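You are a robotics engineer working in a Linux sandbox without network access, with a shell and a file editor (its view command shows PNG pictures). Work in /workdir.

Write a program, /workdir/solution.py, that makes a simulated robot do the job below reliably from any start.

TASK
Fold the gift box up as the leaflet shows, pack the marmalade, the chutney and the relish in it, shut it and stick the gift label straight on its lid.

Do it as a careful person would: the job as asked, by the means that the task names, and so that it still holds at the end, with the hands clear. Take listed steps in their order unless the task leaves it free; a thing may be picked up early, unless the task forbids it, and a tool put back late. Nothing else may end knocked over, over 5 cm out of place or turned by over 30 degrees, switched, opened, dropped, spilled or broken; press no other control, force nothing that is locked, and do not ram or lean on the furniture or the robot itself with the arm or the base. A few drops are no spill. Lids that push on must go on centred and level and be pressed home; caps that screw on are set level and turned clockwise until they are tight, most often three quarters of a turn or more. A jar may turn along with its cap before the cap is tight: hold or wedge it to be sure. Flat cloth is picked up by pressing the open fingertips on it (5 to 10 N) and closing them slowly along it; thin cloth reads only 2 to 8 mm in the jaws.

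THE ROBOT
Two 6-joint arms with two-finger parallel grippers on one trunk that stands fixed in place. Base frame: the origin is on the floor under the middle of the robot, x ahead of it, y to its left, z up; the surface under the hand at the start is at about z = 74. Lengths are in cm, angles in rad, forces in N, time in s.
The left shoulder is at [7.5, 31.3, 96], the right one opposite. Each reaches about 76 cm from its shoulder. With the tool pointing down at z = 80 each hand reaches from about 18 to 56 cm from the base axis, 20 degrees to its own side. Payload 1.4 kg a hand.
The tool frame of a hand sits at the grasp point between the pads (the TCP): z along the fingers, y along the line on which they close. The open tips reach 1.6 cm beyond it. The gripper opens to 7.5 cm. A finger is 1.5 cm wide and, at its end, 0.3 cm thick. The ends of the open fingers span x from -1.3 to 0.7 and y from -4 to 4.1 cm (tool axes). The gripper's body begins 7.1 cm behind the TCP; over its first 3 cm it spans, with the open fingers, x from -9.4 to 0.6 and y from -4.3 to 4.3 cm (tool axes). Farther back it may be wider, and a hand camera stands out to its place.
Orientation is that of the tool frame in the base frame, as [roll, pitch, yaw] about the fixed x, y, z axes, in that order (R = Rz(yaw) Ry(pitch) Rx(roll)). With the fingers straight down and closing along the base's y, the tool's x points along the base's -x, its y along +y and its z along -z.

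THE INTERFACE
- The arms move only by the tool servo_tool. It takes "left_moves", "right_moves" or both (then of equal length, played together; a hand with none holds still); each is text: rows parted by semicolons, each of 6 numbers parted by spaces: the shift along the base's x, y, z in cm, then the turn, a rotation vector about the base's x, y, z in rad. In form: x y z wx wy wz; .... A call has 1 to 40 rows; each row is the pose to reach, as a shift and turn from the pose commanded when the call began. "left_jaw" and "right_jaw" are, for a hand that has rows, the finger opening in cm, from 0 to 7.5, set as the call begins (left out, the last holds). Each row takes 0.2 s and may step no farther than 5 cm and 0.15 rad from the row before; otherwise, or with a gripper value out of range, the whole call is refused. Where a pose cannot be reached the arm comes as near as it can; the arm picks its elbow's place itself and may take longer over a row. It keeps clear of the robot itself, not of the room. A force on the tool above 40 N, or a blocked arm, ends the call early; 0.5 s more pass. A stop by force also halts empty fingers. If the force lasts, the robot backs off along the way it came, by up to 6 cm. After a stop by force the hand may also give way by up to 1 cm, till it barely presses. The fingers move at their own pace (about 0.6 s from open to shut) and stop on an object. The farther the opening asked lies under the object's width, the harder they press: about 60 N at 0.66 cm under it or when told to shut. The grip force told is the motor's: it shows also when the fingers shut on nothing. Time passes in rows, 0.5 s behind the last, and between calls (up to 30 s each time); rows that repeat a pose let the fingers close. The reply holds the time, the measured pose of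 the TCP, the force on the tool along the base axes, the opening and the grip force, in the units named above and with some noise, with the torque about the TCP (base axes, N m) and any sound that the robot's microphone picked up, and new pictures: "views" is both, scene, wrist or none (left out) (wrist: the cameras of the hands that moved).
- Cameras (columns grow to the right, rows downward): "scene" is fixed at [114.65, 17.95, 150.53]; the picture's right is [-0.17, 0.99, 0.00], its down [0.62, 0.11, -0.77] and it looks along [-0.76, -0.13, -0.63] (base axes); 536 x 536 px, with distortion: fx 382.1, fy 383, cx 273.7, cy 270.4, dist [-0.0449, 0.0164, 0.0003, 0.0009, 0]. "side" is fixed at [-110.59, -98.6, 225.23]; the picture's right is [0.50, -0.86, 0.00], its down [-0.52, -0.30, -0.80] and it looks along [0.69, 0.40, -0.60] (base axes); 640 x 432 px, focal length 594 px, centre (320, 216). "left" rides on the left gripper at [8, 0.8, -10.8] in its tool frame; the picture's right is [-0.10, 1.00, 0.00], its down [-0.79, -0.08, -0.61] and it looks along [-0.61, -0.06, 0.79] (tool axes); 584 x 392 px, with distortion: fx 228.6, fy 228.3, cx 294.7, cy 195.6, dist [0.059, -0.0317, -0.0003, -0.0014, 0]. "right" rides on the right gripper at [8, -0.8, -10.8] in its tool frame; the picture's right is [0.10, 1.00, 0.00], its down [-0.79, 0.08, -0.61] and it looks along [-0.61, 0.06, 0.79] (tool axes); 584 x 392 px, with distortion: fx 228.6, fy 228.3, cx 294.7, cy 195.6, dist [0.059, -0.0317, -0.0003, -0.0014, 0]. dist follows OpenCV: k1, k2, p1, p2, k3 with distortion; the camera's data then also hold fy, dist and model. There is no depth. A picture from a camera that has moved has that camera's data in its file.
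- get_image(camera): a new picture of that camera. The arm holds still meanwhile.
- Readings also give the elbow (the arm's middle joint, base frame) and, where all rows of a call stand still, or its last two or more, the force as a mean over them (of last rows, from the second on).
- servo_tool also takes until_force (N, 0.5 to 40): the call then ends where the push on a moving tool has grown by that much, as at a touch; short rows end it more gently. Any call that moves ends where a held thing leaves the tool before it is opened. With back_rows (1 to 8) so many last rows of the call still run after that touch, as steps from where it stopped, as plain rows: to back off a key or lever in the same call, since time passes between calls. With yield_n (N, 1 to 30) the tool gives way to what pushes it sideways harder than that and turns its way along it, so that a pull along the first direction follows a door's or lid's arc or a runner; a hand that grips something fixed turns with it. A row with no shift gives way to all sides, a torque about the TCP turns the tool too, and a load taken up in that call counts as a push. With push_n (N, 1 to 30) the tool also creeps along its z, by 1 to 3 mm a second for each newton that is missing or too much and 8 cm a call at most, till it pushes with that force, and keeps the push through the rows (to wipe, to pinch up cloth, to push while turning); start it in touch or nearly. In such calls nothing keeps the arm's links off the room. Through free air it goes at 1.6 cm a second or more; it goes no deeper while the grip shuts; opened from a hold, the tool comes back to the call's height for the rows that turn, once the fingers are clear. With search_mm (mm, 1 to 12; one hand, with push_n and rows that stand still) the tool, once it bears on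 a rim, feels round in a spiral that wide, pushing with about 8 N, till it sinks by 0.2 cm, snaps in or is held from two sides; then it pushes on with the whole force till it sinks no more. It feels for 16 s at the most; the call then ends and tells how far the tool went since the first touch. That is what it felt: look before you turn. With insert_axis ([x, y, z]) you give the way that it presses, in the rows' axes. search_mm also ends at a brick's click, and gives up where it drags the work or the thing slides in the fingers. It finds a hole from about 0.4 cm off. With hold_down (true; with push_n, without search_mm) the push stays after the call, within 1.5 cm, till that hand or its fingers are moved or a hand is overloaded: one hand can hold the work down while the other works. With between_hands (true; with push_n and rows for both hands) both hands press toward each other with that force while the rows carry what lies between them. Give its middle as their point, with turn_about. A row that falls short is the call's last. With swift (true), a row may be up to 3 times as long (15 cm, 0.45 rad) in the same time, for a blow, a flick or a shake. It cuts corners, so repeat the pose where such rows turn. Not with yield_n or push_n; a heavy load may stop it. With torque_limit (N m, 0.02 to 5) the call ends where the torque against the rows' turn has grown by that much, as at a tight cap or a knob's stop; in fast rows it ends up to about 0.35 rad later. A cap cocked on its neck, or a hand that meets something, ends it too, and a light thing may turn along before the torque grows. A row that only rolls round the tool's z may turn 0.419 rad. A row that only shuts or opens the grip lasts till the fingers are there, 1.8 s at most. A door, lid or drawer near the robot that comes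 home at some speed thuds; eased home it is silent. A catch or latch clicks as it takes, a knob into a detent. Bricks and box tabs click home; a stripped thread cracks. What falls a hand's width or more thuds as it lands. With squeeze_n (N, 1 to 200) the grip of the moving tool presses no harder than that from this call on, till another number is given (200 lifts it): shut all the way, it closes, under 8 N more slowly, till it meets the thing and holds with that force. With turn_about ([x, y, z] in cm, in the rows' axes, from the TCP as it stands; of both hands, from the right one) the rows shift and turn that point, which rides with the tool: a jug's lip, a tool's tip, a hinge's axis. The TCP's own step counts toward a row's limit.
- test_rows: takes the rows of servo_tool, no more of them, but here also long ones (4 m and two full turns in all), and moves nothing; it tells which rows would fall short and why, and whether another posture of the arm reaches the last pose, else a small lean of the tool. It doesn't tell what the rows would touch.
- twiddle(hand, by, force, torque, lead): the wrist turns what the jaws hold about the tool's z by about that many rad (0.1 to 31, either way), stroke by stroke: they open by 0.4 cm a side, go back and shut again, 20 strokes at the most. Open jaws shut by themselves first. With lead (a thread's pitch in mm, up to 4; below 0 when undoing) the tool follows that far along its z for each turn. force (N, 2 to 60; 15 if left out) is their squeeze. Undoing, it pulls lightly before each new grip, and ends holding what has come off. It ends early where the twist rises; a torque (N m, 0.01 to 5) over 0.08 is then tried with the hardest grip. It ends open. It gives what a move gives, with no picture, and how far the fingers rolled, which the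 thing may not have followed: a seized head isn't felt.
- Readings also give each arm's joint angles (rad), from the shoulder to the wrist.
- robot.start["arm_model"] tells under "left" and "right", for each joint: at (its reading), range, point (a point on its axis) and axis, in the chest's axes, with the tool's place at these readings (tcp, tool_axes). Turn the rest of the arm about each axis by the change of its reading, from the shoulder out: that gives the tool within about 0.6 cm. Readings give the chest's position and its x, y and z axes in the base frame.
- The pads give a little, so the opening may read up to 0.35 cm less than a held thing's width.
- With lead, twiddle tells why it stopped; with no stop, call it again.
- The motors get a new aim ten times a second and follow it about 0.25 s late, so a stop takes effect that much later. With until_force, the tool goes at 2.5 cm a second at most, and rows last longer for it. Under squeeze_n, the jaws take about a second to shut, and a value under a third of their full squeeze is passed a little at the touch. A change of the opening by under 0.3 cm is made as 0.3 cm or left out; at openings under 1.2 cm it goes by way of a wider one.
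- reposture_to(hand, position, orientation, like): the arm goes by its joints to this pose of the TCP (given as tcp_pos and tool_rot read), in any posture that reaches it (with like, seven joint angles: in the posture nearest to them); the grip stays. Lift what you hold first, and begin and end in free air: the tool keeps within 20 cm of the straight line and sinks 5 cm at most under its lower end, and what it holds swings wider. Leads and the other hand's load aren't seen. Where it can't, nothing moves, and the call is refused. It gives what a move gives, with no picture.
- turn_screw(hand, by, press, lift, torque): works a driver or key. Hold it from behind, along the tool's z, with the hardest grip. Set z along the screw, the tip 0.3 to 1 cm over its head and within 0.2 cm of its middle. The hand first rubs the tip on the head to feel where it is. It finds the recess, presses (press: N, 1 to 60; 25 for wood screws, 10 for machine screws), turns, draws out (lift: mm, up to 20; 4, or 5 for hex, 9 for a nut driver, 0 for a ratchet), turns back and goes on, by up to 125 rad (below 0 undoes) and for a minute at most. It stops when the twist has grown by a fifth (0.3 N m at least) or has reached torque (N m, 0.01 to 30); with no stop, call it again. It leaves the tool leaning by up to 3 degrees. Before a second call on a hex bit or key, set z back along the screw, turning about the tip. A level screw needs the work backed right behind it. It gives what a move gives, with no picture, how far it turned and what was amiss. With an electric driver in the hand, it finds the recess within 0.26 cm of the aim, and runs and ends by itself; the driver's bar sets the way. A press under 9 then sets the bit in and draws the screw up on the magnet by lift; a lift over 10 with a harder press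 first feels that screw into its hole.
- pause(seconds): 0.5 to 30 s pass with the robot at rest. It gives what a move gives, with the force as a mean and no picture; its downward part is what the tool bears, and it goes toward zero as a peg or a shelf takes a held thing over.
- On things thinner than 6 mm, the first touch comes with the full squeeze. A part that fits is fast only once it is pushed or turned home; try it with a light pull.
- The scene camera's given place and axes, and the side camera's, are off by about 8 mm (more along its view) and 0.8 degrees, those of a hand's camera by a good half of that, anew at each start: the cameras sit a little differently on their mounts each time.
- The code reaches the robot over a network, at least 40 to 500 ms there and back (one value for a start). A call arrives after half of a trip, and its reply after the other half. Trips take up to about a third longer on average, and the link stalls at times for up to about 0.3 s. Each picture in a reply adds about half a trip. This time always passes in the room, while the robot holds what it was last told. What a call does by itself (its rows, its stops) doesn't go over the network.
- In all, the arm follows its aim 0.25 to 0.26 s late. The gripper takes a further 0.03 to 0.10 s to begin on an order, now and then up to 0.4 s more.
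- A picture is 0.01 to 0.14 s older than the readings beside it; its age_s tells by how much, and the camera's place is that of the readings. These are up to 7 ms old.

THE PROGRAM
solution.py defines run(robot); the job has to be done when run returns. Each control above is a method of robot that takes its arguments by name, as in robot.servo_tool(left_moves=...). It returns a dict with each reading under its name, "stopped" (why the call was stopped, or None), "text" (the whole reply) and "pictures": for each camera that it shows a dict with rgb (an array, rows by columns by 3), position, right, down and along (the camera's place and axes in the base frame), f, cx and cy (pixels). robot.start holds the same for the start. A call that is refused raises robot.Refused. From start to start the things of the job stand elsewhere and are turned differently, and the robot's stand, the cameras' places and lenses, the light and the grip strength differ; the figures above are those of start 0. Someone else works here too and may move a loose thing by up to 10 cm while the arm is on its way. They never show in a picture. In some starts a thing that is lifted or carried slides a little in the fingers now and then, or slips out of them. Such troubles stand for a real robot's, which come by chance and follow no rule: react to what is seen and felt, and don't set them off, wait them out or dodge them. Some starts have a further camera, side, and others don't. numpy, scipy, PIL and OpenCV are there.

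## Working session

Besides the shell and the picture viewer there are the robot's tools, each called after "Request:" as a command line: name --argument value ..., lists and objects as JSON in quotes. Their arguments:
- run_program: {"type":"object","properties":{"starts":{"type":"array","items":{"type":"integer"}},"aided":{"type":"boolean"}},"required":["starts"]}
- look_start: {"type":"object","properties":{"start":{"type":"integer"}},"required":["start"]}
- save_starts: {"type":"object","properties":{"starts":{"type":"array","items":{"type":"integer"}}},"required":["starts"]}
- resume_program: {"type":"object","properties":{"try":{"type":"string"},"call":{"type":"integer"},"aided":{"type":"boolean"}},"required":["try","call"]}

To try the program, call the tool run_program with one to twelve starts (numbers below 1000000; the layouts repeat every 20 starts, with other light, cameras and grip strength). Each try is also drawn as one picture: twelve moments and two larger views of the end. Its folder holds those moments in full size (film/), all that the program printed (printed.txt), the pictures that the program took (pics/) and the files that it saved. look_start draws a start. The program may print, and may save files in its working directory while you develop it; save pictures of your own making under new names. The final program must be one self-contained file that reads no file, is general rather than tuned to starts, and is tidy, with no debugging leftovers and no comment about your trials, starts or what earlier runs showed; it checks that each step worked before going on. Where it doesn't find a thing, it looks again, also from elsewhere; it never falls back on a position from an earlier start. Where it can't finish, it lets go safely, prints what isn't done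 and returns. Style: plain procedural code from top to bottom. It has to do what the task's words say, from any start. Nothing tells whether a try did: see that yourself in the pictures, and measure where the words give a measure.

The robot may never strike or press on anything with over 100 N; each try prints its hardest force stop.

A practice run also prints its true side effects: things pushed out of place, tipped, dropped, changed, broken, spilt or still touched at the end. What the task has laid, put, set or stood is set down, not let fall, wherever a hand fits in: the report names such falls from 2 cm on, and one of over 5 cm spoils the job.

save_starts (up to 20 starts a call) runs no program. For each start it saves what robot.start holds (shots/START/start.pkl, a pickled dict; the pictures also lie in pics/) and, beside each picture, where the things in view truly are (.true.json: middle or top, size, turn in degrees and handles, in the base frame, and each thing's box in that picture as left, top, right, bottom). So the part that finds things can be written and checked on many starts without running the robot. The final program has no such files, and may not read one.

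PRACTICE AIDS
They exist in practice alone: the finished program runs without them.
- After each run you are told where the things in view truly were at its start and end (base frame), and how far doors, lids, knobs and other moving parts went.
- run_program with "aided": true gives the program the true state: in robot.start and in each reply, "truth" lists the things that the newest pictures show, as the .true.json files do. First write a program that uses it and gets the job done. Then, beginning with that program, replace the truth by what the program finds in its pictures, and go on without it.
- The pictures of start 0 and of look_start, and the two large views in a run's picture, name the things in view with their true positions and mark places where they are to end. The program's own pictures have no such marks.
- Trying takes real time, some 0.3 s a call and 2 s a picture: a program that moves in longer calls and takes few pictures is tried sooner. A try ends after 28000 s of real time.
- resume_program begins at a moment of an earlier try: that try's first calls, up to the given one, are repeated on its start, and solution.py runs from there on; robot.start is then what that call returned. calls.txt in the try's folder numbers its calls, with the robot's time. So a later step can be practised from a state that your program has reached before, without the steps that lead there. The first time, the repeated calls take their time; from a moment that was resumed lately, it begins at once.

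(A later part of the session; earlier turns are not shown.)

Request:
run_program --starts '[9,0,1,5,6,7,8,10,11,12,13,15]' --aided true

```text
start 9: the program crashed; ended at 208 s after 128 calls; force stops 0; side effects: none; picture: runs/101_start9/film.png
truly, at the start (base frame, cm): gift box middle [35.3, 2.1, 74.1], turned -79.0 degrees; marmalade middle [43.5, 27.5, 76.7], turned 24.0 degrees; gift box inside top [35.7, 2.2, 74.3], turned -79.0 degrees; chutney middle [39.0, 34.4, 76.7], turned 33.0 degrees; relish middle [34.5, 41.2, 76.7], turned 42.0 degrees; gift label middle [41.8, -32.0, 81.5], turned -110.0 degrees; gift box front wall middle [26.6, 0.3, 74.1], turned to 0.0 degrees (shut 90.0, open 0.0); gift box right front ear middle [29.1, -11.4, 74.1], turned to -0.0 degrees (shut 90.0, open 0.0); gift box right outer wall middle [37.9, -10.8, 74.1], turned to -0.0 degrees (shut 90.0, open 0.0); gift box left front ear middle [24.3, 12.1, 74.1], turned to -0.0 degrees (shut 90.0, open 0.0); gift box right wall top middle [38.6, -14.3, 74.1], turned to 0.0 degrees (shut 90.0, open 0.0); gift box left inner wall middle [31.3, 21.9, 74.1], turned to 0.0 degrees (shut 90.0, open 0.0); gift box left outer wall middle [32.7, 14.9, 74.1], turned to -0.0 degrees (shut 90.0, open 0.0); gift box back wall middle [44.0, 3.8, 74.1], turned to -0.0 degrees (shut 90.0, open 0.0); gift box left wall top middle [32.0, 18.4, 74.1], turned to 0.0 degrees (shut 90.0, open 0.0); gift box right inner wall middle [39.3, -17.7, 74.1], turned to 0.0 degrees (shut 90.0, open 0.0)
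truly, at the end (base frame, cm): gift box middle [36.0, 1.2, 74.2], turned -78.0 degrees; marmalade middle [43.5, 27.5, 76.7], turned 24.0 degrees; gift box inside top [36.4, 1.3, 74.3], turned -78.0 degrees; chutney middle [39.0, 34.4, 76.7], turned 33.0 degrees; relish middle [34.5, 41.2, 76.7], turned 42.0 degrees; gift label middle [41.8, -32.0, 81.5], turned -110.0 degrees; gift box left front ear middle [27.2, 11.6, 77.1], turned to -0.9 degrees (shut 90.0, open 0.0); gift box left outer wall middle [33.3, 14.0, 74.2], turned to 0.0 degrees (shut 90.0, open 0.0); gift box left wall top middle [32.6, 17.5, 74.2], turned to 0.4 degrees (shut 90.0, open 0.0); gift box left inner wall middle [31.9, 20.9, 74.8], turned to 11.7 degrees (shut 90.0, open 0.0); gift box left back ear middle [42.1, 14.7, 74.2], turned to 0.1 degrees (shut 90.0, open 0.0); gift box front wall middle [29.6, -0.1, 77.3], turned to 74.6 degrees (shut 90.0, open 0.0); gift box right front ear middle [32.1, -11.9, 77.1], turned to -0.9 degrees (shut 90.0, open 0.0); gift box right inner wall middle [40.1, -18.5, 74.9], turned to 12.6 degrees (shut 90.0, open 0.0); gift box back wall middle [44.7, 3.0, 74.2], turned to -0.0 degrees (shut 90.0, open 0.0); gift box right wall top middle [39.4, -15.1, 74.2], turned to 0.3 degrees (shut 90.0, open 0.0)
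truly, parts that move: gift box front wall turns from 90 (shut) to 0 (open) degrees: 0 at the start, 0 to 138.7 on the way, 74.6 at the end; gift box right front ear turns from 90 (shut) to 0 (open) degrees: -0 at the start, -7.5 to -0 on the way, -0.9 at the end; gift box right outer wall turns from 90 (shut) to 0 (open) degrees: -0 at the start, -0.1 to 0.4 on the way, 0 at the end; gift box left front ear turns from 90 (shut) to 0 (open) degrees: -0 at the start, -7.5 to -0 on the way, -0.9 at the end; gift box right wall top turns from 90 (shut) to 0 (open) degrees: 0 at the start, 0 to 3.8 on the way, 0.3 at the end; gift box left inner wall turns from 90 (shut) to 0 (open) degrees: 0 at the start, -0.1 to 35.7 on the way, 11.7 at the end; gift box left outer wall turns from 90 (shut) to 0 (open) degrees: -0 at the start, -0.1 to 0.1 on the way, 0 at the end; gift box back wall turns from 90 (shut) to 0 (open) degrees: -0 at the start, -0.1 to 1.2 on the way, -0 at the end
cal 1.04 n=12
Traceback (most recent call last):
  File "solution.py", line 2204, in run
    def run(robot): scratch(robot, job)
                    ~~~~~~~^^^^^^^^^^^^
  File "solution.py", line 2198, in scratch
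    wrapped(job)
    ~~~~~~~^^^^^
  File "solution.py", line 2191, in wrapped
    try: job()
         ~~~^^
  File "solution.py", line 2203, in job
    main()
    ~~~~^^
  File "solution.py", line 2089, in main
    step()
    ~~~~^^
  File "solution.py", line 2056, in fold_box
    work(jobs)
    ~~~~^^^^^^
  File "solution.py", line 2011, in work
    key, action = next_action(jobs)
                  ~~~~~~~~~~~^^^^^^
  File "solution.py", line 2002, in next_action
    if action := find_place(jobs):
                 ~~~~~~~~~~^^^^^^
  File "solution.py", line 1990, in find_place
    if rehearse(0, partial(relocate, hand, target)):
       ~~~~~~~~^^^^^^^^^^^^^^^^^^^^^^^^^^^^^^^^^^^^
  File "solution.py", line 1943, in rehearse
    action()
    ~~~~~~^^
  File "solution.py", line 1968, in relocate
    slide_box(target)
    ~~~~~~~~~^^^^^^^^
  File "solution.py", line 1274, in slide_box
    spots = [(x, s * y) for x in (-3.5, 0, 3.5) for y in ((7, 12, 15) if S['folds'][hand + ' outer'] < 5 else (6.5,))] + [(9, s * 12), (18, s * 12)] * (S['folds']['back'] + S['folds']['lid'] < 6)
                                                                                                                         ~~~~~~~~~~~~~~~~~~~~~~~~~~~~^~~~~~~~~~~~~~~~~~~~~~~~~~~~~~~~~~~~~~~~~~~~~~
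TypeError: can't multiply sequence by non-int of type 'numpy.bool'

start 0: the program crashed; ended at 105 s after 67 calls; force stops 0; side effects: none; picture: runs/101_start0/film.png
truly, at the start (base frame, cm): gift box middle [30.9, -8.1, 74.1], turned -78.0 degrees; marmalade middle [43.5, 37.0, 76.7], turned -167.0 degrees; gift box inside top [31.3, -8.0, 74.3], turned -78.0 degrees; chutney middle [46.7, 29.4, 76.7], turned -158.0 degrees; relish middle [49.8, 21.9, 76.7], turned -149.0 degrees; gift label middle [39.3, -45.5, 81.5], turned -129.0 degrees; gift box front wall middle [22.3, -10.0, 74.1], turned to 0.0 degrees (shut 90.0, open 0.0); gift box right front ear middle [25.0, -21.7, 74.1], turned to -0.0 degrees (shut 90.0, open 0.0); gift box left front ear middle [19.8, 1.8, 74.1], turned to -0.0 degrees (shut 90.0, open 0.0); gift box right outer wall middle [33.8, -20.9, 74.1], turned to -0.0 degrees (shut 90.0, open 0.0); gift box left outer wall middle [28.1, 4.7, 74.1], turned to -0.0 degrees (shut 90.0, open 0.0); gift box back wall middle [39.7, -6.1, 74.1], turned to -0.0 degrees (shut 90.0, open 0.0); gift box right wall top middle [34.5, -24.4, 74.1], turned to 0.0 degrees (shut 90.0, open 0.0); gift box left wall top middle [27.4, 8.2, 74.1], turned to 0.0 degrees (shut 90.0, open 0.0); gift box right back ear middle [42.1, -17.9, 74.1], turned to 0.0 degrees (shut 90.0, open 0.0); gift box left back ear middle [36.9, 5.5, 74.1], turned to 0.0 degrees (shut 90.0, open 0.0)
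truly, at the end (base frame, cm): gift box middle [31.1, -8.2, 74.2], turned -77.0 degrees; marmalade middle [43.5, 37.0, 76.7], turned -167.0 degrees; gift box inside top [31.5, -8.1, 74.3], turned -77.0 degrees; chutney middle [46.7, 29.4, 76.7], turned -158.0 degrees; relish middle [49.8, 21.9, 76.7], turned -149.0 degrees; gift label middle [39.3, -45.5, 81.5], turned -129.0 degrees; gift box right outer wall middle [33.9, -21.0, 74.2], turned to 0.0 degrees (shut 90.0, open 0.0); gift box right wall top middle [34.7, -24.5, 74.2], turned to -0.2 degrees (shut 90.0, open 0.0); gift box right front ear middle [25.1, -21.8, 74.2], turned to 0.0 degrees (shut 90.0, open 0.0); gift box right inner wall middle [35.5, -27.8, 74.9], turned to 13.4 degrees (shut 90.0, open 0.0); gift box left outer wall middle [28.2, 4.6, 74.2], turned to 0.1 degrees (shut 90.0, open 0.0); gift box left wall top middle [27.4, 8.1, 74.2], turned to -0.7 degrees (shut 90.0, open 0.0); gift box right back ear middle [42.2, -18.0, 74.2], turned to 0.0 degrees (shut 90.0, open 0.0); gift box left inner wall middle [26.6, 11.5, 74.7], turned to 11.1 degrees (shut 90.0, open 0.0); gift box left back ear middle [37.0, 5.4, 74.2], turned to 0.0 degrees (shut 90.0, open 0.0); gift box front wall middle [22.4, -10.2, 74.2], turned to 0.0 degrees (shut 90.0, open 0.0)
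truly, parts that move: gift box front wall turns from 90 (shut) to 0 (open) degrees: 0 at the start, 0 to 0 on the way, 0 at the end; gift box right front ear turns from 90 (shut) to 0 (open) degrees: -0 at the start, -0 to -0 on the way, 0 at the end; gift box left front ear turns from 90 (shut) to 0 (open) degrees: -0 at the start, -0 to -0 on the way, 0 at the end; gift box right outer wall turns from 90 (shut) to 0 (open) degrees: -0 at the start, -0 to -0 on the way, 0 at the end; gift box left outer wall turns from 90 (shut) to 0 (open) degrees: -0 at the start, -0 to 0.1 on the way, 0.1 at the end; gift box back wall turns from 90 (shut) to 0 (open) degrees: -0 at the start, -0 to -0 on the way, -0 at the end; gift box right wall top turns from 90 (shut) to 0 (open) degrees: 0 at the start, -0.5 to 0.4 on the way, -0.2 at the end; gift box left wall top turns from 90 (shut) to 0 (open) degrees: 0 at the start, -0.7 to 0.3 on the way, -0.7 at the end
cal 0.90 n=12
Traceback (most recent call last):
  File "solution.py", line 2204, in run
    def run(robot): scratch(robot, job)
                    ~~~~~~~^^^^^^^^^^^^
  File "solution.py", line 2198, in scratch
    wrapped(job)
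    ~~~~~~~^^^^^
  File "solution.py", line 2191, in wrapped
    try: job()
         ~~~^^
  File "solution.py", line 2203, in job
    main()
    ~~~~^^
  File "solution.py", line 2089, in main
    step()
    ~~~~^^
  File "solution.py", line 2056, in fold_box
    work(jobs)
    ~~~~^^^^^^
  File "solution.py", line 2011, in work
    key, action = next_action(jobs)
                  ~~~~~~~~~~~^^^^^^
  File "solution.py", line 2002, in next_action
    if action := find_place(jobs):
                 ~~~~~~~~~~^^^^^^
  File "solution.py", line 1990, in find_place
    if rehearse(0, partial(relocate, hand, target)):
       ~~~~~~~~^^^^^^^^^^^^^^^^^^^^^^^^^^^^^^^^^^^^
  File "solution.py", line 1943, in rehearse
    action()
    ~~~~~~^^
  File "solution.py", line 1968, in relocate
    slide_box(target)
    ~~~~~~~~~^^^^^^^^
  File "solution.py", line 1274, in slide_box
    spots = [(x, s * y) for x in (-3.5, 0, 3.5) for y in ((7, 12, 15) if S['folds'][hand + ' outer'] < 5 else (6.5,))] + [(9, s * 12), (18, s * 12)] * (S['folds']['back'] + S['folds']['lid'] < 6)
                                                                                                                         ~~~~~~~~~~~~~~~~~~~~~~~~~~~~^~~~~~~~~~~~~~~~~~~~~~~~~~~~~~~~~~~~~~~~~~~~~~
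TypeError: can't multiply sequence by non-int of type 'numpy.bool'

start 1: the program crashed; ended at 95 s after 50 calls; force stops 0; side effects: none; picture: runs/101_start1/film.png
truly, at the start (base frame, cm): gift box middle [32.5, -15.8, 74.1], turned -75.0 degrees; marmalade middle [46.8, 33.6, 76.7], turned 122.0 degrees; gift box inside top [32.9, -15.7, 74.3], turned -75.0 degrees; chutney middle [40.6, 28.2, 76.7], turned 131.0 degrees; relish middle [34.5, 22.8, 76.7], turned 140.0 degrees; gift label middle [42.4, -45.7, 81.5], turned -121.0 degrees; gift box left inner wall middle [27.4, 3.8, 74.1], turned to 0.0 degrees (shut 90.0, open 0.0); gift box left wall top middle [28.3, 0.4, 74.1], turned to 0.0 degrees (shut 90.0, open 0.0); gift box left outer wall middle [29.2, -3.1, 74.1], turned to -0.0 degrees (shut 90.0, open 0.0); gift box left back ear middle [38.0, -1.9, 74.1], turned to 0.0 degrees (shut 90.0, open 0.0); gift box left front ear middle [21.0, -6.4, 74.1], turned to -0.0 degrees (shut 90.0, open 0.0); jar tray middle [40.6, 28.2, 74.6], turned 131.0 degrees; gift box front wall middle [24.0, -18.0, 74.1], turned to 0.0 degrees (shut 90.0, open 0.0); gift box left lid wing middle [46.8, -0.6, 74.1], turned to 0.0 degrees (shut 90.0, open 0.0); gift box back wall middle [41.2, -13.5, 74.1], turned to -0.0 degrees (shut 90.0, open 0.0); gift box right front ear middle [27.1, -29.6, 74.1], turned to -0.0 degrees (shut 90.0, open 0.0)
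truly, at the end (base frame, cm): gift box middle [32.5, -15.4, 74.2], turned -76.0 degrees; marmalade middle [46.8, 33.6, 76.7], turned 122.0 degrees; gift box inside top [32.8, -15.3, 74.3], turned -76.0 degrees; chutney middle [40.6, 28.2, 76.7], turned 131.0 degrees; relish middle [34.5, 22.8, 76.7], turned 140.0 degrees; gift label middle [42.4, -45.7, 81.5], turned -121.0 degrees; gift box right front ear middle [26.9, -29.2, 74.2], turned to 0.0 degrees (shut 90.0, open 0.0); gift box right inner wall middle [37.4, -34.9, 74.9], turned to 14.1 degrees (shut 90.0, open 0.0); gift box right wall top middle [36.5, -31.6, 74.1], turned to -0.0 degrees (shut 90.0, open 0.0); gift box right outer wall middle [35.7, -28.1, 74.2], turned to -0.0 degrees (shut 90.0, open 0.0); gift box front wall middle [23.9, -17.6, 74.2], turned to 0.0 degrees (shut 90.0, open 0.0); gift box right back ear middle [43.9, -24.9, 74.2], turned to 0.0 degrees (shut 90.0, open 0.0); label feeder middle [45.9, -47.8, 77.7], turned -121.0 degrees; gift box left inner wall middle [27.5, 4.2, 74.2], turned to 0.0 degrees (shut 90.0, open 0.0); gift box left wall top middle [28.4, 0.8, 74.2], turned to 0.0 degrees (shut 90.0, open 0.0); gift box left outer wall middle [29.3, -2.7, 74.2], turned to 0.0 degrees (shut 90.0, open 0.0)
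truly, parts that move: gift box left inner wall turns from 90 (shut) to 0 (open) degrees: 0 at the start, 0 to 0 on the way, 0 at the end; gift box left wall top turns from 90 (shut) to 0 (open) degrees: 0 at the start, 0 to 0 on the way, 0 at the end; gift box left outer wall turns from 90 (shut) to 0 (open) degrees: -0 at the start, -0 to -0 on the way, 0 at the end; gift box left back ear turns from 90 (shut) to 0 (open) degrees: 0 at the start, 0 to 0 on the way, 0 at the end; gift box left front ear turns from 90 (shut) to 0 (open) degrees: -0 at the start, -0 to -0 on the way, -0 at the end; gift box front wall turns from 90 (shut) to 0 (open) degrees: 0 at the start, 0 to 0 on the way, 0 at the end; gift box left lid wing turns from 90 (shut) to 0 (open) degrees: 0 at the start, 0 to 0 on the way, 0 at the end; gift box back wall turns from 90 (shut) to 0 (open) degrees: -0 at the start, -0 to -0 on the way, -0 at the end
cal 1.24 n=12
Traceback (most recent call last):
  File "solution.py", line 2204, in run
    def run(robot): scratch(robot, job)
                    ~~~~~~~^^^^^^^^^^^^
  File "solution.py", line 2198, in scratch
    wrapped(job)
    ~~~~~~~^^^^^
  File "solution.py", line 2191, in wrapped
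    try: job()
         ~~~^^
  File "solution.py", line 2203, in job
    main()
    ~~~~^^
  File "solution.py", line 2089, in main
    step()
    ~~~~^^
  File "solution.py", line 2054, in fold_box
    work(jobs)
    ~~~~^^^^^^
  File "solution.py", line 2011, in work
    key, action = next_action(jobs)
                  ~~~~~~~~~~~^^^^^^
  File "solution.py", line 2002, in next_action
    if action := find_place(jobs):
                 ~~~~~~~~~~^^^^^^
  File "solution.py", line 1990, in find_place
    if rehearse(0, partial(relocate, hand, target)):
       ~~~~~~~~^^^^^^^^^^^^^^^^^^^^^^^^^^^^^^^^^^^^
  File "solution.py", line 1943, in rehearse
    action()
    ~~~~~~^^
  File "solution.py", line 1968, in relocate
    slide_box(target)
    ~~~~~~~~~^^^^^^^^
  File "solution.py", line 1274, in slide_box
    spots = [(x, s * y) for x in (-3.5, 0, 3.5) for y in ((7, 12, 15) if S['folds'][hand + ' outer'] < 5 else (6.5,))] + [(9, s * 12), (18, s * 12)] * (S['folds']['back'] + S['folds']['lid'] < 6)
                                                                                                                         ~~~~~~~~~~~~~~~~~~~~~~~~~~~~^~~~~~~~~~~~~~~~~~~~~~~~~~~~~~~~~~~~~~~~~~~~~~
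TypeError: can't multiply sequence by non-int of type 'numpy.bool'

start 5: the program crashed; ended at 497 s after 245 calls; force stops 0; side effects: none; picture: runs/101_start5/film.png
truly, at the start (base frame, cm): gift box middle [33.8, 8.0, 74.1], turned -66.0 degrees; marmalade middle [29.2, 40.1, 76.7], turned -57.0 degrees; gift box inside top [34.2, 8.2, 74.3], turned -66.0 degrees; chutney middle [35.3, 45.5, 76.7], turned -48.0 degrees; relish middle [41.5, 51.0, 76.7], turned -39.0 degrees; gift label middle [45.9, -34.0, 81.5], turned -78.0 degrees; gift box front wall middle [25.7, 4.4, 74.1], turned to 0.0 degrees (shut 90.0, open 0.0); gift box right front ear middle [30.7, -6.5, 74.1], turned to -0.0 degrees (shut 90.0, open 0.0); gift box left front ear middle [20.9, 15.4, 74.1], turned to -0.0 degrees (shut 90.0, open 0.0); gift box right outer wall middle [39.2, -3.9, 74.1], turned to -0.0 degrees (shut 90.0, open 0.0); gift box left outer wall middle [28.5, 20.0, 74.1], turned to -0.0 degrees (shut 90.0, open 0.0); gift box right wall top middle [40.7, -7.2, 74.1], turned to 0.0 degrees (shut 90.0, open 0.0); gift box back wall middle [42.0, 11.7, 74.1], turned to -0.0 degrees (shut 90.0, open 0.0); gift box right back ear middle [46.7, 0.7, 74.1], turned to 0.0 degrees (shut 90.0, open 0.0); gift box left wall top middle [27.0, 23.3, 74.1], turned to 0.0 degrees (shut 90.0, open 0.0); gift box right inner wall middle [42.1, -10.4, 74.1], turned to 0.0 degrees (shut 90.0, open 0.0)
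truly, at the end (base frame, cm): gift box middle [36.4, 5.6, 74.2], turned -82.0 degrees; marmalade middle [29.2, 40.1, 76.7], turned -57.0 degrees; gift box inside top [36.8, 5.7, 74.3], turned -82.0 degrees; chutney middle [35.3, 45.5, 76.7], turned -48.0 degrees; relish middle [41.5, 51.0, 76.7], turned -39.0 degrees; gift label middle [45.9, -34.0, 81.5], turned -78.0 degrees; gift box left lid wing middle [45.8, 17.6, 84.9], turned to 42.8 degrees (shut 90.0, open 0.0); gift box left back ear middle [40.5, 16.4, 78.1], turned to 75.8 degrees (shut 90.0, open 0.0); gift box right lid wing middle [50.3, -3.6, 84.1], turned to 0.1 degrees (shut 90.0, open 0.0); gift box left inner wall middle [33.5, 25.6, 74.8], turned to 11.6 degrees (shut 90.0, open 0.0); gift box left front ear middle [30.0, 14.5, 78.1], turned to 83.8 degrees (shut 90.0, open 0.0); gift box tuck flap middle [53.4, 8.1, 90.8], turned to -13.6 degrees (shut 90.0, open 0.0); gift box left wall top middle [34.0, 22.1, 74.2], turned to 0.5 degrees (shut 90.0, open 0.0); gift box right front ear middle [32.8, -4.7, 78.1], turned to 84.5 degrees (shut 90.0, open 0.0); gift box lid middle [48.7, 7.4, 84.0], turned to 6.9 degrees (shut 90.0, open 0.0); gift box left outer wall middle [34.5, 18.6, 74.2], turned to 0.0 degrees (shut 90.0, open 0.0)
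truly, parts that move: gift box front wall turns from 90 (shut) to 0 (open) degrees: 0 at the start, 0 to 137.8 on the way, 63.2 at the end; gift box right front ear turns from 90 (shut) to 0 (open) degrees: -0 at the start, -5.7 to 160.5 on the way, 84.5 at the end; gift box left front ear turns from 90 (shut) to 0 (open) degrees: -0 at the start, -5.7 to 155.3 on the way, 83.8 at the end; gift box right outer wall turns from 90 (shut) to 0 (open) degrees: -0 at the start, -0.1 to 0.4 on the way, -0 at the end; gift box left outer wall turns from 90 (shut) to 0 (open) degrees: -0 at the start, -0.1 to 0.1 on the way, 0 at the end; gift box right wall top turns from 90 (shut) to 0 (open) degrees: 0 at the start, 0 to 3.6 on the way, 0.4 at the end; gift box back wall turns from 90 (shut) to 0 (open) degrees: -0 at the start, -0.1 to 70.2 on the way, 50.5 at the end; gift box right back ear turns from 90 (shut) to 0 (open) degrees: 0 at the start, -1.3 to 141.3 on the way, 74.7 at the end
cal 1.15 n=12
Traceback (most recent call last):
  File "solution.py", line 2204, in run
    def run(robot): scratch(robot, job)
                    ~~~~~~~^^^^^^^^^^^^
  File "solution.py", line 2198, in scratch
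    wrapped(job)
    ~~~~~~~^^^^^
  File "solution.py", line 2191, in wrapped
    try: job()
         ~~~^^
  File "solution.py", line 2203, in job
    main()
    ~~~~^^
  File "solution.py", line 2089, in main
    step()
    ~~~~^^
  File "solution.py", line 2056, in fold_box
    work(jobs)
    ~~~~^^^^^^
  File "solution.py", line 2011, in work
    key, action = next_action(jobs)
                  ~~~~~~~~~~~^^^^^^
  File "solution.py", line 2002, in next_action
    if action := find_place(jobs):
                 ~~~~~~~~~~^^^^^^
  File "solution.py", line 1990, in find_place
    if rehearse(0, partial(relocate, hand, target)):
       ~~~~~~~~^^^^^^^^^^^^^^^^^^^^^^^^^^^^^^^^^^^^
  File "solution.py", line 1943, in rehearse
    action()
    ~~~~~~^^
  File "solution.py", line 1968, in relocate
    slide_box(target)
    ~~~~~~~~~^^^^^^^^
  File "solution.py", line 1274, in slide_box
    spots = [(x, s * y) for x in (-3.5, 0, 3.5) for y in ((7, 12, 15) if S['folds'][hand + ' outer'] < 5 else (6.5,))] + [(9, s * 12), (18, s * 12)] * (S['folds']['back'] + S['folds']['lid'] < 6)
                                                                                                                         ~~~~~~~~~~~~~~~~~~~~~~~~~~~~^~~~~~~~~~~~~~~~~~~~~~~~~~~~~~~~~~~~~~~~~~~~~~
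TypeError: can't multiply sequence by non-int of type 'numpy.bool'

start 6: the program ran to its end; ended at 256 s after 152 calls; force stops 0; side effects: none; picture: runs/101_start6/film.png
truly, at the start (base frame, cm): gift box middle [41.3, -3.1, 74.1], turned -89.0 degrees; marmalade middle [39.5, 31.5, 76.7], turned -92.0 degrees; gift box inside top [41.7, -3.0, 74.3], turned -89.0 degrees; chutney middle [47.7, 32.5, 76.7], turned -83.0 degrees; relish middle [55.8, 33.5, 76.7], turned -74.0 degrees; gift label middle [53.3, -37.6, 81.5], turned -80.0 degrees; gift box left inner wall middle [40.9, 17.1, 74.1], turned to 0.0 degrees (shut 90.0, open 0.0); gift box left wall top middle [41.0, 13.6, 74.1], turned to 0.0 degrees (shut 90.0, open 0.0); gift box left front ear middle [32.3, 8.7, 74.1], turned to -0.0 degrees (shut 90.0, open 0.0); gift box left outer wall middle [41.0, 10.0, 74.1], turned to -0.0 degrees (shut 90.0, open 0.0); label feeder middle [57.3, -36.9, 77.7], turned -80.0 degrees; jar tray middle [47.7, 32.5, 74.6], turned -83.0 degrees; gift box right inner wall middle [41.8, -23.3, 74.1], turned to 0.0 degrees (shut 90.0, open 0.0); gift box left back ear middle [49.8, 9.1, 74.1], turned to 0.0 degrees (shut 90.0, open 0.0); gift box right wall top middle [41.7, -19.7, 74.1], turned to 0.0 degrees (shut 90.0, open 0.0); gift box front wall middle [32.4, -3.3, 74.1], turned to 0.0 degrees (shut 90.0, open 0.0)
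truly, at the end (base frame, cm): gift box middle [43.6, -4.0, 74.2], turned -90.0 degrees; marmalade middle [39.5, 31.5, 76.7], turned -92.0 degrees; gift box inside top [44.0, -4.0, 74.3], turned -90.0 degrees; chutney middle [47.7, 32.5, 76.7], turned -83.0 degrees; relish middle [55.8, 33.5, 76.7], turned -74.0 degrees; gift label middle [53.3, -37.6, 81.5], turned -80.0 degrees; gift box right outer wall middle [43.5, -17.1, 74.2], turned to 0.0 degrees (shut 90.0, open 0.0); gift box right wall top middle [43.4, -20.6, 74.2], turned to 0.3 degrees (shut 90.0, open 0.0); gift box right inner wall middle [43.4, -24.1, 74.8], turned to 10.8 degrees (shut 90.0, open 0.0); gift box right front ear middle [34.7, -15.9, 74.2], turned to 0.0 degrees (shut 90.0, open 0.0); gift box right back ear middle [52.2, -16.0, 74.2], turned to 0.1 degrees (shut 90.0, open 0.0); gift box front wall middle [34.7, -3.9, 74.2], turned to 0.1 degrees (shut 90.0, open 0.0); gift box back wall middle [52.5, -4.0, 74.2], turned to -0.0 degrees (shut 90.0, open 0.0); gift box right lid wing middle [61.1, -15.2, 74.2], turned to 0.0 degrees (shut 90.0, open 0.0); gift box left inner wall middle [43.7, 16.2, 74.9], turned to 13.0 degrees (shut 90.0, open 0.0); gift box left front ear middle [34.9, 8.1, 74.2], turned to 0.0 degrees (shut 90.0, open 0.0)
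truly, parts that move: gift box left inner wall turns from 90 (shut) to 0 (open) degrees: 0 at the start, -0.1 to 37.7 on the way, 13 at the end; gift box left wall top turns from 90 (shut) to 0 (open) degrees: 0 at the start, 0 to 3.6 on the way, 0.3 at the end; gift box left front ear turns from 90 (shut) to 0 (open) degrees: -0 at the start, -0 to -0 on the way, 0 at the end; gift box left outer wall turns from 90 (shut) to 0 (open) degrees: -0 at the start, -0.1 to -0 on the way, 0 at the end; gift box right inner wall turns from 90 (shut) to 0 (open) degrees: 0 at the start, -0.2 to 33.9 on the way, 10.8 at the end; gift box left back ear turns from 90 (shut) to 0 (open) degrees: 0 at the start, 0 to 0 on the way, 0 at the end; gift box right wall top turns from 90 (shut) to 0 (open) degrees: 0 at the start, 0 to 6.2 on the way, 0.3 at the end; gift box front wall turns from 90 (shut) to 0 (open) degrees: 0 at the start, 0 to 0.2 on the way, 0.1 at the end
cal 0.97 n=12
GAVE UP a step has failed again and again ['pinch_up l front', 'pinch_up l front']
real 473 cpu 14 jobs 8

start 7: the program crashed; ended at 689 s after 335 calls; force stops 0; side effects: none; picture: runs/101_start7/film.png
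truly, at the start (base frame, cm): gift box middle [32.6, -5.0, 74.1], turned -103.0 degrees; marmalade middle [63.6, 24.0, 76.7], turned 83.0 degrees; gift box inside top [32.9, -5.1, 74.3], turned -103.0 degrees; chutney middle [55.4, 23.7, 76.7], turned 92.0 degrees; relish middle [47.2, 23.3, 76.7], turned 101.0 degrees; gift label middle [34.1, -43.8, 81.5], turned -104.0 degrees; gift box right outer wall middle [29.6, -17.8, 74.1], turned to -0.0 degrees (shut 90.0, open 0.0); gift box right wall top middle [28.7, -21.3, 74.1], turned to 0.0 degrees (shut 90.0, open 0.0); gift box right front ear middle [21.3, -14.7, 74.1], turned to -0.0 degrees (shut 90.0, open 0.0); gift box right back ear middle [38.3, -18.7, 74.1], turned to 0.0 degrees (shut 90.0, open 0.0); gift box right inner wall middle [27.9, -24.7, 74.1], turned to 0.0 degrees (shut 90.0, open 0.0); gift box front wall middle [23.9, -3.0, 74.1], turned to 0.0 degrees (shut 90.0, open 0.0); gift box back wall middle [41.2, -7.1, 74.1], turned to -0.0 degrees (shut 90.0, open 0.0); gift box right lid wing middle [47.2, -19.9, 74.1], turned to 0.0 degrees (shut 90.0, open 0.0); gift box lid middle [49.7, -9.1, 74.1], turned to -0.0 degrees (shut 90.0, open 0.0); gift box left outer wall middle [35.6, 7.7, 74.1], turned to -0.0 degrees (shut 90.0, open 0.0)
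truly, at the end (base frame, cm): gift box middle [45.3, -5.8, 74.1], turned -125.0 degrees; marmalade middle [63.6, 24.0, 76.7], turned 83.0 degrees; gift box inside top [45.6, -6.1, 74.3], turned -125.0 degrees; chutney middle [55.4, 23.7, 76.7], turned 92.0 degrees; relish middle [47.2, 23.3, 76.7], turned 101.0 degrees; gift label middle [34.1, -43.8, 81.5], turned -104.0 degrees; gift box right lid wing middle [47.7, -21.2, 85.0], turned to 1.1 degrees (shut 90.0, open 0.0); gift box tuck flap middle [57.3, -14.3, 92.4], turned to 0.3 degrees (shut 90.0, open 0.0); gift box lid middle [54.2, -12.1, 84.9], turned to -2.3 degrees (shut 90.0, open 0.0); gift box right back ear middle [43.2, -17.2, 77.9], turned to 66.4 degrees (shut 90.0, open 0.0); gift box left front ear middle [47.2, 4.8, 78.0], turned to 82.1 degrees (shut 90.0, open 0.0); gift box back wall middle [51.0, -9.9, 77.1], turned to 65.2 degrees (shut 90.0, open 0.0); gift box right front ear middle [35.2, -11.8, 77.9], turned to 61.5 degrees (shut 90.0, open 0.0); gift box left inner wall middle [55.4, 8.5, 80.9], turned to 18.6 degrees (shut 90.0, open 0.0); gift box right outer wall middle [37.7, -16.5, 74.2], turned to 0.6 degrees (shut 90.0, open 0.0); gift box left lid wing middle [60.6, -3.1, 85.0], turned to 0.0 degrees (shut 90.0, open 0.0)
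truly, parts that move: gift box right outer wall turns from 90 (shut) to 0 (open) degrees: -0 at the start, -6.1 to 0.8 on the way, 0.6 at the end; gift box right wall top turns from 90 (shut) to 0 (open) degrees: 0 at the start, -0.7 to 0.4 on the way, 0.1 at the end; gift box right front ear turns from 90 (shut) to 0 (open) degrees: -0 at the start, -92.2 to 149.1 on the way, 61.5 at the end; gift box right back ear turns from 90 (shut) to 0 (open) degrees: 0 at the start, -1.3 to 152.1 on the way, 66.4 at the end; gift box right inner wall turns from 90 (shut) to 0 (open) degrees: 0 at the start, -0.1 to 38.9 on the way, 12.2 at the end; gift box front wall turns from 90 (shut) to 0 (open) degrees: 0 at the start, 0 to 138.5 on the way, 67.4 at the end; gift box back wall turns from 90 (shut) to 0 (open) degrees: -0 at the start, -0 to 92.4 on the way, 65.2 at the end; gift box right lid wing turns from 90 (shut) to 0 (open) degrees: 0 at the start, 0 to 10.5 on the way, 1.1 at the end
cal 1.21 n=12
Traceback (most recent call last):
  File "solution.py", line 2204, in run
    def run(robot): scratch(robot, job)
                    ~~~~~~~^^^^^^^^^^^^
  File "solution.py", line 2198, in scratch
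    wrapped(job)
    ~~~~~~~^^^^^
  File "solution.py", line 2191, in wrapped
    try: job()
         ~~~^^
  File "solution.py", line 2203, in job
    main()
    ~~~~^^
  File "solution.py", line 2089, in main
    step()
    ~~~~^^
  File "solution.py", line 2056, in fold_box
    work(jobs)
    ~~~~^^^^^^
  File "solution.py", line 2011, in work
    key, action = next_action(jobs)
                  ~~~~~~~~~~~^^^^^^
  File "solution.py", line 2002, in next_action
    if action := find_place(jobs):
                 ~~~~~~~~~~^^^^^^
  File "solution.py", line 1990, in find_place
    if rehearse(0, partial(relocate, hand, target)):
       ~~~~~~~~^^^^^^^^^^^^^^^^^^^^^^^^^^^^^^^^^^^^
  File "solution.py", line 1943, in rehearse
    action()
    ~~~~~~^^
  File "solution.py", line 1968, in relocate
    slide_box(target)
    ~~~~~~~~~^^^^^^^^
  File "solution.py", line 1274, in slide_box
    spots = [(x, s * y) for x in (-3.5, 0, 3.5) for y in ((7, 12, 15) if S['folds'][hand + ' outer'] < 5 else (6.5,))] + [(9, s * 12), (18, s * 12)] * (S['folds']['back'] + S['folds']['lid'] < 6)
                                                                                                                         ~~~~~~~~~~~~~~~~~~~~~~~~~~~~^~~~~~~~~~~~~~~~~~~~~~~~~~~~~~~~~~~~~~~~~~~~~~
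TypeError: can't multiply sequence by non-int of type 'numpy.bool'

start 8: the program crashed; ended at 280 s after 171 calls; force stops 0; side effects: none; picture: runs/101_start8/film.png
truly, at the start (base frame, cm): gift box middle [41.0, -6.3, 74.1], turned -76.0 degrees; marmalade middle [48.7, 29.9, 76.7], turned -128.0 degrees; gift box inside top [41.3, -6.2, 74.3], turned -76.0 degrees; chutney middle [55.9, 26.0, 76.7], turned -119.0 degrees; relish middle [63.1, 22.1, 76.7], turned -110.0 degrees; gift label middle [54.8, -47.5, 81.5], turned -60.0 degrees; gift box right front ear middle [35.4, -20.1, 74.1], turned to -0.0 degrees (shut 90.0, open 0.0); gift box right inner wall middle [45.9, -25.9, 74.1], turned to 0.0 degrees (shut 90.0, open 0.0); label feeder middle [58.3, -45.5, 77.7], turned -60.0 degrees; gift box right wall top middle [45.1, -22.5, 74.1], turned to 0.0 degrees (shut 90.0, open 0.0); gift box right outer wall middle [44.2, -19.0, 74.1], turned to -0.0 degrees (shut 90.0, open 0.0); jar tray middle [55.9, 26.0, 74.6], turned -119.0 degrees; gift box left inner wall middle [36.0, 13.3, 74.1], turned to 0.0 degrees (shut 90.0, open 0.0)
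truly, at the end (base frame, cm): gift box middle [44.3, -5.2, 74.2], turned -89.0 degrees; marmalade middle [48.7, 29.9, 76.7], turned -128.0 degrees; gift box inside top [44.7, -5.2, 74.3], turned -89.0 degrees; chutney middle [55.9, 26.0, 76.7], turned -119.0 degrees; relish middle [63.1, 22.1, 76.7], turned -110.0 degrees; gift label middle [54.8, -47.5, 81.5], turned -60.0 degrees; gift box left front ear middle [37.6, 6.7, 77.2], turned to -0.8 degrees (shut 90.0, open 0.0); gift box right front ear middle [38.0, -17.3, 77.2], turned to -0.8 degrees (shut 90.0, open 0.0); gift box left outer wall middle [44.1, 7.9, 74.2], turned to 0.0 degrees (shut 90.0, open 0.0); gift box left wall top middle [44.0, 11.5, 74.2], turned to 0.4 degrees (shut 90.0, open 0.0); gift box left inner wall middle [44.0, 15.0, 74.8], turned to 11.8 degrees (shut 90.0, open 0.0); gift box right outer wall middle [44.5, -18.3, 74.2], turned to 0.0 degrees (shut 90.0, open 0.0); gift box right inner wall middle [44.6, -25.3, 74.9], turned to 14.5 degrees (shut 90.0, open 0.0); gift box right wall top middle [44.5, -21.9, 74.2], turned to -0.3 degrees (shut 90.0, open 0.0); gift box front wall middle [37.8, -5.3, 77.3], turned to 75.4 degrees (shut 90.0, open 0.0); gift box right back ear middle [53.2, -17.0, 74.2], turned to 0.4 degrees (shut 90.0, open 0.0)
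truly, parts that move: gift box right front ear turns from 90 (shut) to 0 (open) degrees: -0 at the start, -10.5 to -0 on the way, -0.8 at the end; gift box right inner wall turns from 90 (shut) to 0 (open) degrees: 0 at the start, 0 to 39.2 on the way, 14.5 at the end; gift box right wall top turns from 90 (shut) to 0 (open) degrees: 0 at the start, -0.6 to 0.5 on the way, -0.3 at the end; gift box right outer wall turns from 90 (shut) to 0 (open) degrees: -0 at the start, -0.1 to 0.4 on the way, 0 at the end; gift box left inner wall turns from 90 (shut) to 0 (open) degrees: 0 at the start, -0.2 to 35.8 on the way, 11.8 at the end; gift box left wall top turns from 90 (shut) to 0 (open) degrees: 0 at the start, 0 to 5.3 on the way, 0.4 at the end; gift box front wall turns from 90 (shut) to 0 (open) degrees: 0 at the start, 0 to 140.3 on the way, 75.4 at the end; gift box right back ear turns from 90 (shut) to 0 (open) degrees: 0 at the start, 0 to 0.4 on the way, 0.4 at the end
cal 2.07 n=12
Traceback (most recent call last):
  File "solution.py", line 2204, in run
    def run(robot): scratch(robot, job)
                    ~~~~~~~^^^^^^^^^^^^
  File "solution.py", line 2198, in scratch
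    wrapped(job)
    ~~~~~~~^^^^^
  File "solution.py", line 2191, in wrapped
    try: job()
         ~~~^^
  File "solution.py", line 2203, in job
    main()
    ~~~~^^
  File "solution.py", line 2089, in main
    step()
    ~~~~^^
  File "solution.py", line 2056, in fold_box
    work(jobs)
    ~~~~^^^^^^
  File "solution.py", line 2011, in work
    key, action = next_action(jobs)
                  ~~~~~~~~~~~^^^^^^
  File "solution.py", line 2002, in next_action
    if action := find_place(jobs):
                 ~~~~~~~~~~^^^^^^
  File "solution.py", line 1990, in find_place
    if rehearse(0, partial(relocate, hand, target)):
       ~~~~~~~~^^^^^^^^^^^^^^^^^^^^^^^^^^^^^^^^^^^^
  File "solution.py", line 1943, in rehearse
    action()
    ~~~~~~^^
  File "solution.py", line 1968, in relocate
    slide_box(target)
    ~~~~~~~~~^^^^^^^^
  File "solution.py", line 1274, in slide_box
    spots = [(x, s * y) for x in (-3.5, 0, 3.5) for y in ((7, 12, 15) if S['folds'][hand + ' outer'] < 5 else (6.5,))] + [(9, s * 12), (18, s * 12)] * (S['folds']['back'] + S['folds']['lid'] < 6)
                                                                                                                         ~~~~~~~~~~~~~~~~~~~~~~~~~~~~^~~~~~~~~~~~~~~~~~~~~~~~~~~~~~~~~~~~~~~~~~~~~~
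TypeError: can't multiply sequence by non-int of type 'numpy.bool'

start 10: the program ran to its end; ended at 621 s after 302 calls; force stops 0; side effects: none; picture: runs/101_start10/film.png
truly, at the start (base frame, cm): gift box middle [34.4, 3.9, 74.1], turned -72.0 degrees; marmalade middle [50.6, 46.6, 76.7], turned 146.0 degrees; gift box inside top [34.8, 4.0, 74.3], turned -72.0 degrees; chutney middle [47.1, 39.2, 76.7], turned 155.0 degrees; relish middle [43.6, 31.7, 76.7], turned 164.0 degrees; gift label middle [45.6, -42.9, 81.5], turned -49.0 degrees; gift box front wall middle [25.9, 1.1, 74.1], turned to 0.0 degrees (shut 90.0, open 0.0); gift box left inner wall middle [28.2, 23.1, 74.1], turned to 0.0 degrees (shut 90.0, open 0.0); gift box left wall top middle [29.3, 19.7, 74.1], turned to 0.0 degrees (shut 90.0, open 0.0); gift box left outer wall middle [30.4, 16.3, 74.1], turned to -0.0 degrees (shut 90.0, open 0.0); gift box right front ear middle [29.7, -10.3, 74.1], turned to -0.0 degrees (shut 90.0, open 0.0); gift box left back ear middle [39.0, 18.0, 74.1], turned to 0.0 degrees (shut 90.0, open 0.0); gift box right outer wall middle [38.4, -8.6, 74.1], turned to -0.0 degrees (shut 90.0, open 0.0); gift box left front ear middle [22.4, 12.6, 74.1], turned to -0.0 degrees (shut 90.0, open 0.0); gift box right wall top middle [39.5, -12.0, 74.1], turned to 0.0 degrees (shut 90.0, open 0.0); gift box left lid wing middle [47.8, 19.8, 74.1], turned to 0.0 degrees (shut 90.0, open 0.0)
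truly, at the end (base frame, cm): gift box middle [40.0, 4.9, 79.3], turned -44.0 degrees; marmalade middle [50.6, 46.6, 76.7], turned 146.0 degrees; gift box inside top [40.2, 5.1, 79.0], turned -44.0 degrees; chutney middle [47.1, 39.2, 76.7], turned 155.0 degrees; relish middle [43.6, 31.8, 76.7], turned 164.0 degrees; gift label middle [45.6, -42.9, 81.5], turned -49.0 degrees; gift box left front ear middle [34.1, 13.0, 84.5], turned to 81.0 degrees (shut 90.0, open 0.0); gift box left inner wall middle [26.0, 19.4, 79.6], turned to 11.7 degrees (shut 90.0, open 0.0); gift box left wall top middle [28.0, 16.6, 79.3], turned to -0.6 degrees (shut 90.0, open 0.0); gift box left outer wall middle [30.6, 14.1, 79.3], turned to 0.1 degrees (shut 90.0, open 0.0); gift box left back ear middle [36.7, 15.7, 76.7], turned to 81.4 degrees (shut 90.0, open 0.0); gift box right front ear middle [48.8, -3.1, 86.1], turned to 11.1 degrees (shut 90.0, open 0.0); gift box left lid wing middle [42.0, 22.9, 74.5], turned to 0.0 degrees (shut 90.0, open 0.0); gift box front wall middle [40.1, 5.1, 86.5], turned to 75.6 degrees (shut 90.0, open 0.0); jar tray middle [47.1, 39.2, 74.6], turned 155.0 degrees; gift box right outer wall middle [49.4, -4.2, 79.4], turned to 1.2 degrees (shut 90.0, open 0.0)
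truly, parts that move: gift box front wall turns from 90 (shut) to 0 (open) degrees: 0 at the start, 0 to 137.3 on the way, 75.6 at the end; gift box left inner wall turns from 90 (shut) to 0 (open) degrees: 0 at the start, -0.2 to 39.2 on the way, 11.7 at the end; gift box left wall top turns from 90 (shut) to 0 (open) degrees: 0 at the start, -0.7 to 0.5 on the way, -0.6 at the end; gift box left outer wall turns from 90 (shut) to 0 (open) degrees: -0 at the start, -0.1 to 0.2 on the way, 0.1 at the end; gift box right front ear turns from 90 (shut) to 0 (open) degrees: -0 at the start, -4.9 to 15.3 on the way, 11.1 at the end; gift box left back ear turns from 90 (shut) to 0 (open) degrees: 0 at the start, -1.3 to 155.3 on the way, 81.4 at the end; gift box right outer wall turns from 90 (shut) to 0 (open) degrees: -0 at the start, -0.1 to 2.1 on the way, 1.2 at the end; gift box left front ear turns from 90 (shut) to 0 (open) degrees: -0 at the start, -4.9 to 152.4 on the way, 81 at the end
cal 1.18 n=12
GAVE UP the box is not to be made out ["fold_ears r ('right front ear', 'right back ear')", 'TROUBLE the box has been moved']
real 1210 cpu 77 jobs 16

start 11: the program crashed; ended at 273 s after 143 calls; force stops 0; side effects: none; picture: runs/101_start11/film.png
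truly, at the start (base frame, cm): gift box middle [37.4, -3.3, 74.1], turned -101.0 degrees; marmalade middle [34.5, 32.2, 76.7], turned -95.0 degrees; gift box inside top [37.8, -3.4, 74.3], turned -101.0 degrees; chutney middle [42.7, 32.8, 76.7], turned -86.0 degrees; relish middle [50.8, 33.3, 76.7], turned -77.0 degrees; gift label middle [40.7, -38.0, 81.5], turned -62.0 degrees; gift box right front ear middle [26.5, -13.3, 74.1], turned to -0.0 degrees (shut 90.0, open 0.0); gift box front wall middle [28.7, -1.5, 74.1], turned to 0.0 degrees (shut 90.0, open 0.0); gift box right outer wall middle [34.8, -16.1, 74.1], turned to -0.0 degrees (shut 90.0, open 0.0); gift box right wall top middle [34.1, -19.6, 74.1], turned to 0.0 degrees (shut 90.0, open 0.0); gift box right inner wall middle [33.4, -23.1, 74.1], turned to 0.0 degrees (shut 90.0, open 0.0); gift box left front ear middle [31.2, 10.2, 74.1], turned to -0.0 degrees (shut 90.0, open 0.0); gift box right back ear middle [43.6, -16.8, 74.1], turned to 0.0 degrees (shut 90.0, open 0.0); gift box back wall middle [46.2, -5.0, 74.1], turned to -0.0 degrees (shut 90.0, open 0.0); gift box left outer wall middle [40.0, 9.6, 74.1], turned to -0.0 degrees (shut 90.0, open 0.0); jar tray middle [42.7, 32.8, 74.6], turned -86.0 degrees
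truly, at the end (base frame, cm): gift box middle [38.6, -1.3, 74.2], turned -102.0 degrees; marmalade middle [34.5, 32.2, 76.7], turned -95.0 degrees; gift box inside top [39.0, -1.4, 74.3], turned -102.0 degrees; chutney middle [42.7, 32.8, 76.7], turned -86.0 degrees; relish middle [50.8, 33.3, 76.7], turned -77.0 degrees; gift label middle [40.7, -38.0, 81.5], turned -62.0 degrees; gift box left front ear middle [34.7, 11.8, 77.1], turned to -1.0 degrees (shut 90.0, open 0.0); gift box front wall middle [32.2, 0.0, 77.3], turned to 75.0 degrees (shut 90.0, open 0.0); gift box left outer wall middle [41.3, 11.5, 74.2], turned to 0.0 degrees (shut 90.0, open 0.0); gift box left wall top middle [42.1, 15.0, 74.2], turned to 0.4 degrees (shut 90.0, open 0.0); gift box left inner wall middle [42.8, 18.4, 74.9], turned to 13.0 degrees (shut 90.0, open 0.0); gift box right front ear middle [29.7, -11.7, 77.1], turned to -1.0 degrees (shut 90.0, open 0.0); gift box right inner wall middle [34.4, -21.1, 74.7], turned to 10.4 degrees (shut 90.0, open 0.0); gift box right wall top middle [35.1, -17.6, 74.2], turned to -0.7 degrees (shut 90.0, open 0.0); gift box left back ear middle [49.7, 8.6, 74.2], turned to 0.0 degrees (shut 90.0, open 0.0); gift box right outer wall middle [35.9, -14.1, 74.2], turned to 0.1 degrees (shut 90.0, open 0.0)
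truly, parts that move: gift box right front ear turns from 90 (shut) to 0 (open) degrees: -0 at the start, -5.2 to 0.1 on the way, -1 at the end; gift box front wall turns from 90 (shut) to 0 (open) degrees: 0 at the start, 0 to 137.5 on the way, 75 at the end; gift box right outer wall turns from 90 (shut) to 0 (open) degrees: -0 at the start, -0 to 0.1 on the way, 0.1 at the end; gift box right wall top turns from 90 (shut) to 0 (open) degrees: 0 at the start, -0.7 to 0.7 on the way, -0.7 at the end; gift box right inner wall turns from 90 (shut) to 0 (open) degrees: 0 at the start, 0 to 37.5 on the way, 10.4 at the end; gift box left front ear turns from 90 (shut) to 0 (open) degrees: -0 at the start, -5.2 to -0 on the way, -1 at the end; gift box right back ear turns from 90 (shut) to 0 (open) degrees: 0 at the start, 0 to 0 on the way, 0 at the end; gift box back wall turns from 90 (shut) to 0 (open) degrees: -0 at the start, -0 to -0 on the way, -0 at the end
cal 1.61 n=11
Traceback (most recent call last):
  File "solution.py", line 2204, in run
    def run(robot): scratch(robot, job)
                    ~~~~~~~^^^^^^^^^^^^
  File "solution.py", line 2198, in scratch
    wrapped(job)
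    ~~~~~~~^^^^^
  File "solution.py", line 2191, in wrapped
    try: job()
         ~~~^^
  File "solution.py", line 2203, in job
    main()
    ~~~~^^
  File "solution.py", line 2089, in main
    step()
    ~~~~^^
  File "solution.py", line 2056, in fold_box
    work(jobs)
    ~~~~^^^^^^
  File "solution.py", line 2011, in work
    key, action = next_action(jobs)
                  ~~~~~~~~~~~^^^^^^
  File "solution.py", line 2002, in next_action
    if action := find_place(jobs):
                 ~~~~~~~~~~^^^^^^
  File "solution.py", line 1990, in find_place
    if rehearse(0, partial(relocate, hand, target)):
       ~~~~~~~~^^^^^^^^^^^^^^^^^^^^^^^^^^^^^^^^^^^^
  File "solution.py", line 1943, in rehearse
    action()
    ~~~~~~^^
  File "solution.py", line 1968, in relocate
    slide_box(target)
    ~~~~~~~~~^^^^^^^^
  File "solution.py", line 1274, in slide_box
    spots = [(x, s * y) for x in (-3.5, 0, 3.5) for y in ((7, 12, 15) if S['folds'][hand + ' outer'] < 5 else (6.5,))] + [(9, s * 12), (18, s * 12)] * (S['folds']['back'] + S['folds']['lid'] < 6)
                                                                                                                         ~~~~~~~~~~~~~~~~~~~~~~~~~~~~^~~~~~~~~~~~~~~~~~~~~~~~~~~~~~~~~~~~~~~~~~~~~~
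TypeError: can't multiply sequence by non-int of type 'numpy.bool'

start 12: the program crashed; ended at 79 s after 50 calls; force stops 0; side effects: none; picture: runs/101_start12/film.png
truly, at the start (base frame, cm): gift box middle [24.7, 4.0, 74.1], turned -110.0 degrees; marmalade middle [47.4, 36.8, 76.7], turned 74.0 degrees; gift box inside top [25.1, 3.8, 74.3], turned -110.0 degrees; chutney middle [39.3, 37.9, 76.7], turned 83.0 degrees; relish middle [31.2, 38.9, 76.7], turned 92.0 degrees; gift label middle [45.4, -35.0, 81.5], turned -40.0 degrees; label feeder middle [48.0, -31.9, 77.7], turned -40.0 degrees; jar tray middle [39.3, 37.9, 74.6], turned 83.0 degrees; gift box right inner wall middle [17.8, -15.0, 74.1], turned to 0.0 degrees (shut 90.0, open 0.0); gift box right lid wing middle [37.5, -12.5, 74.1], turned to 0.0 degrees (shut 90.0, open 0.0); gift box right back ear middle [28.9, -10.3, 74.1], turned to 0.0 degrees (shut 90.0, open 0.0); gift box right wall top middle [19.0, -11.7, 74.1], turned to -0.0 degrees (shut 90.0, open 0.0); gift box right outer wall middle [20.2, -8.4, 74.1], turned to -0.0 degrees (shut 90.0, open 0.0); gift box left inner wall middle [31.7, 22.9, 74.1], turned to 0.0 degrees (shut 90.0, open 0.0); gift box lid middle [41.3, -2.1, 74.1], turned to -0.0 degrees (shut 90.0, open 0.0); gift box tuck flap middle [49.2, -5.0, 74.1], turned to -0.0 degrees (shut 90.0, open 0.0)
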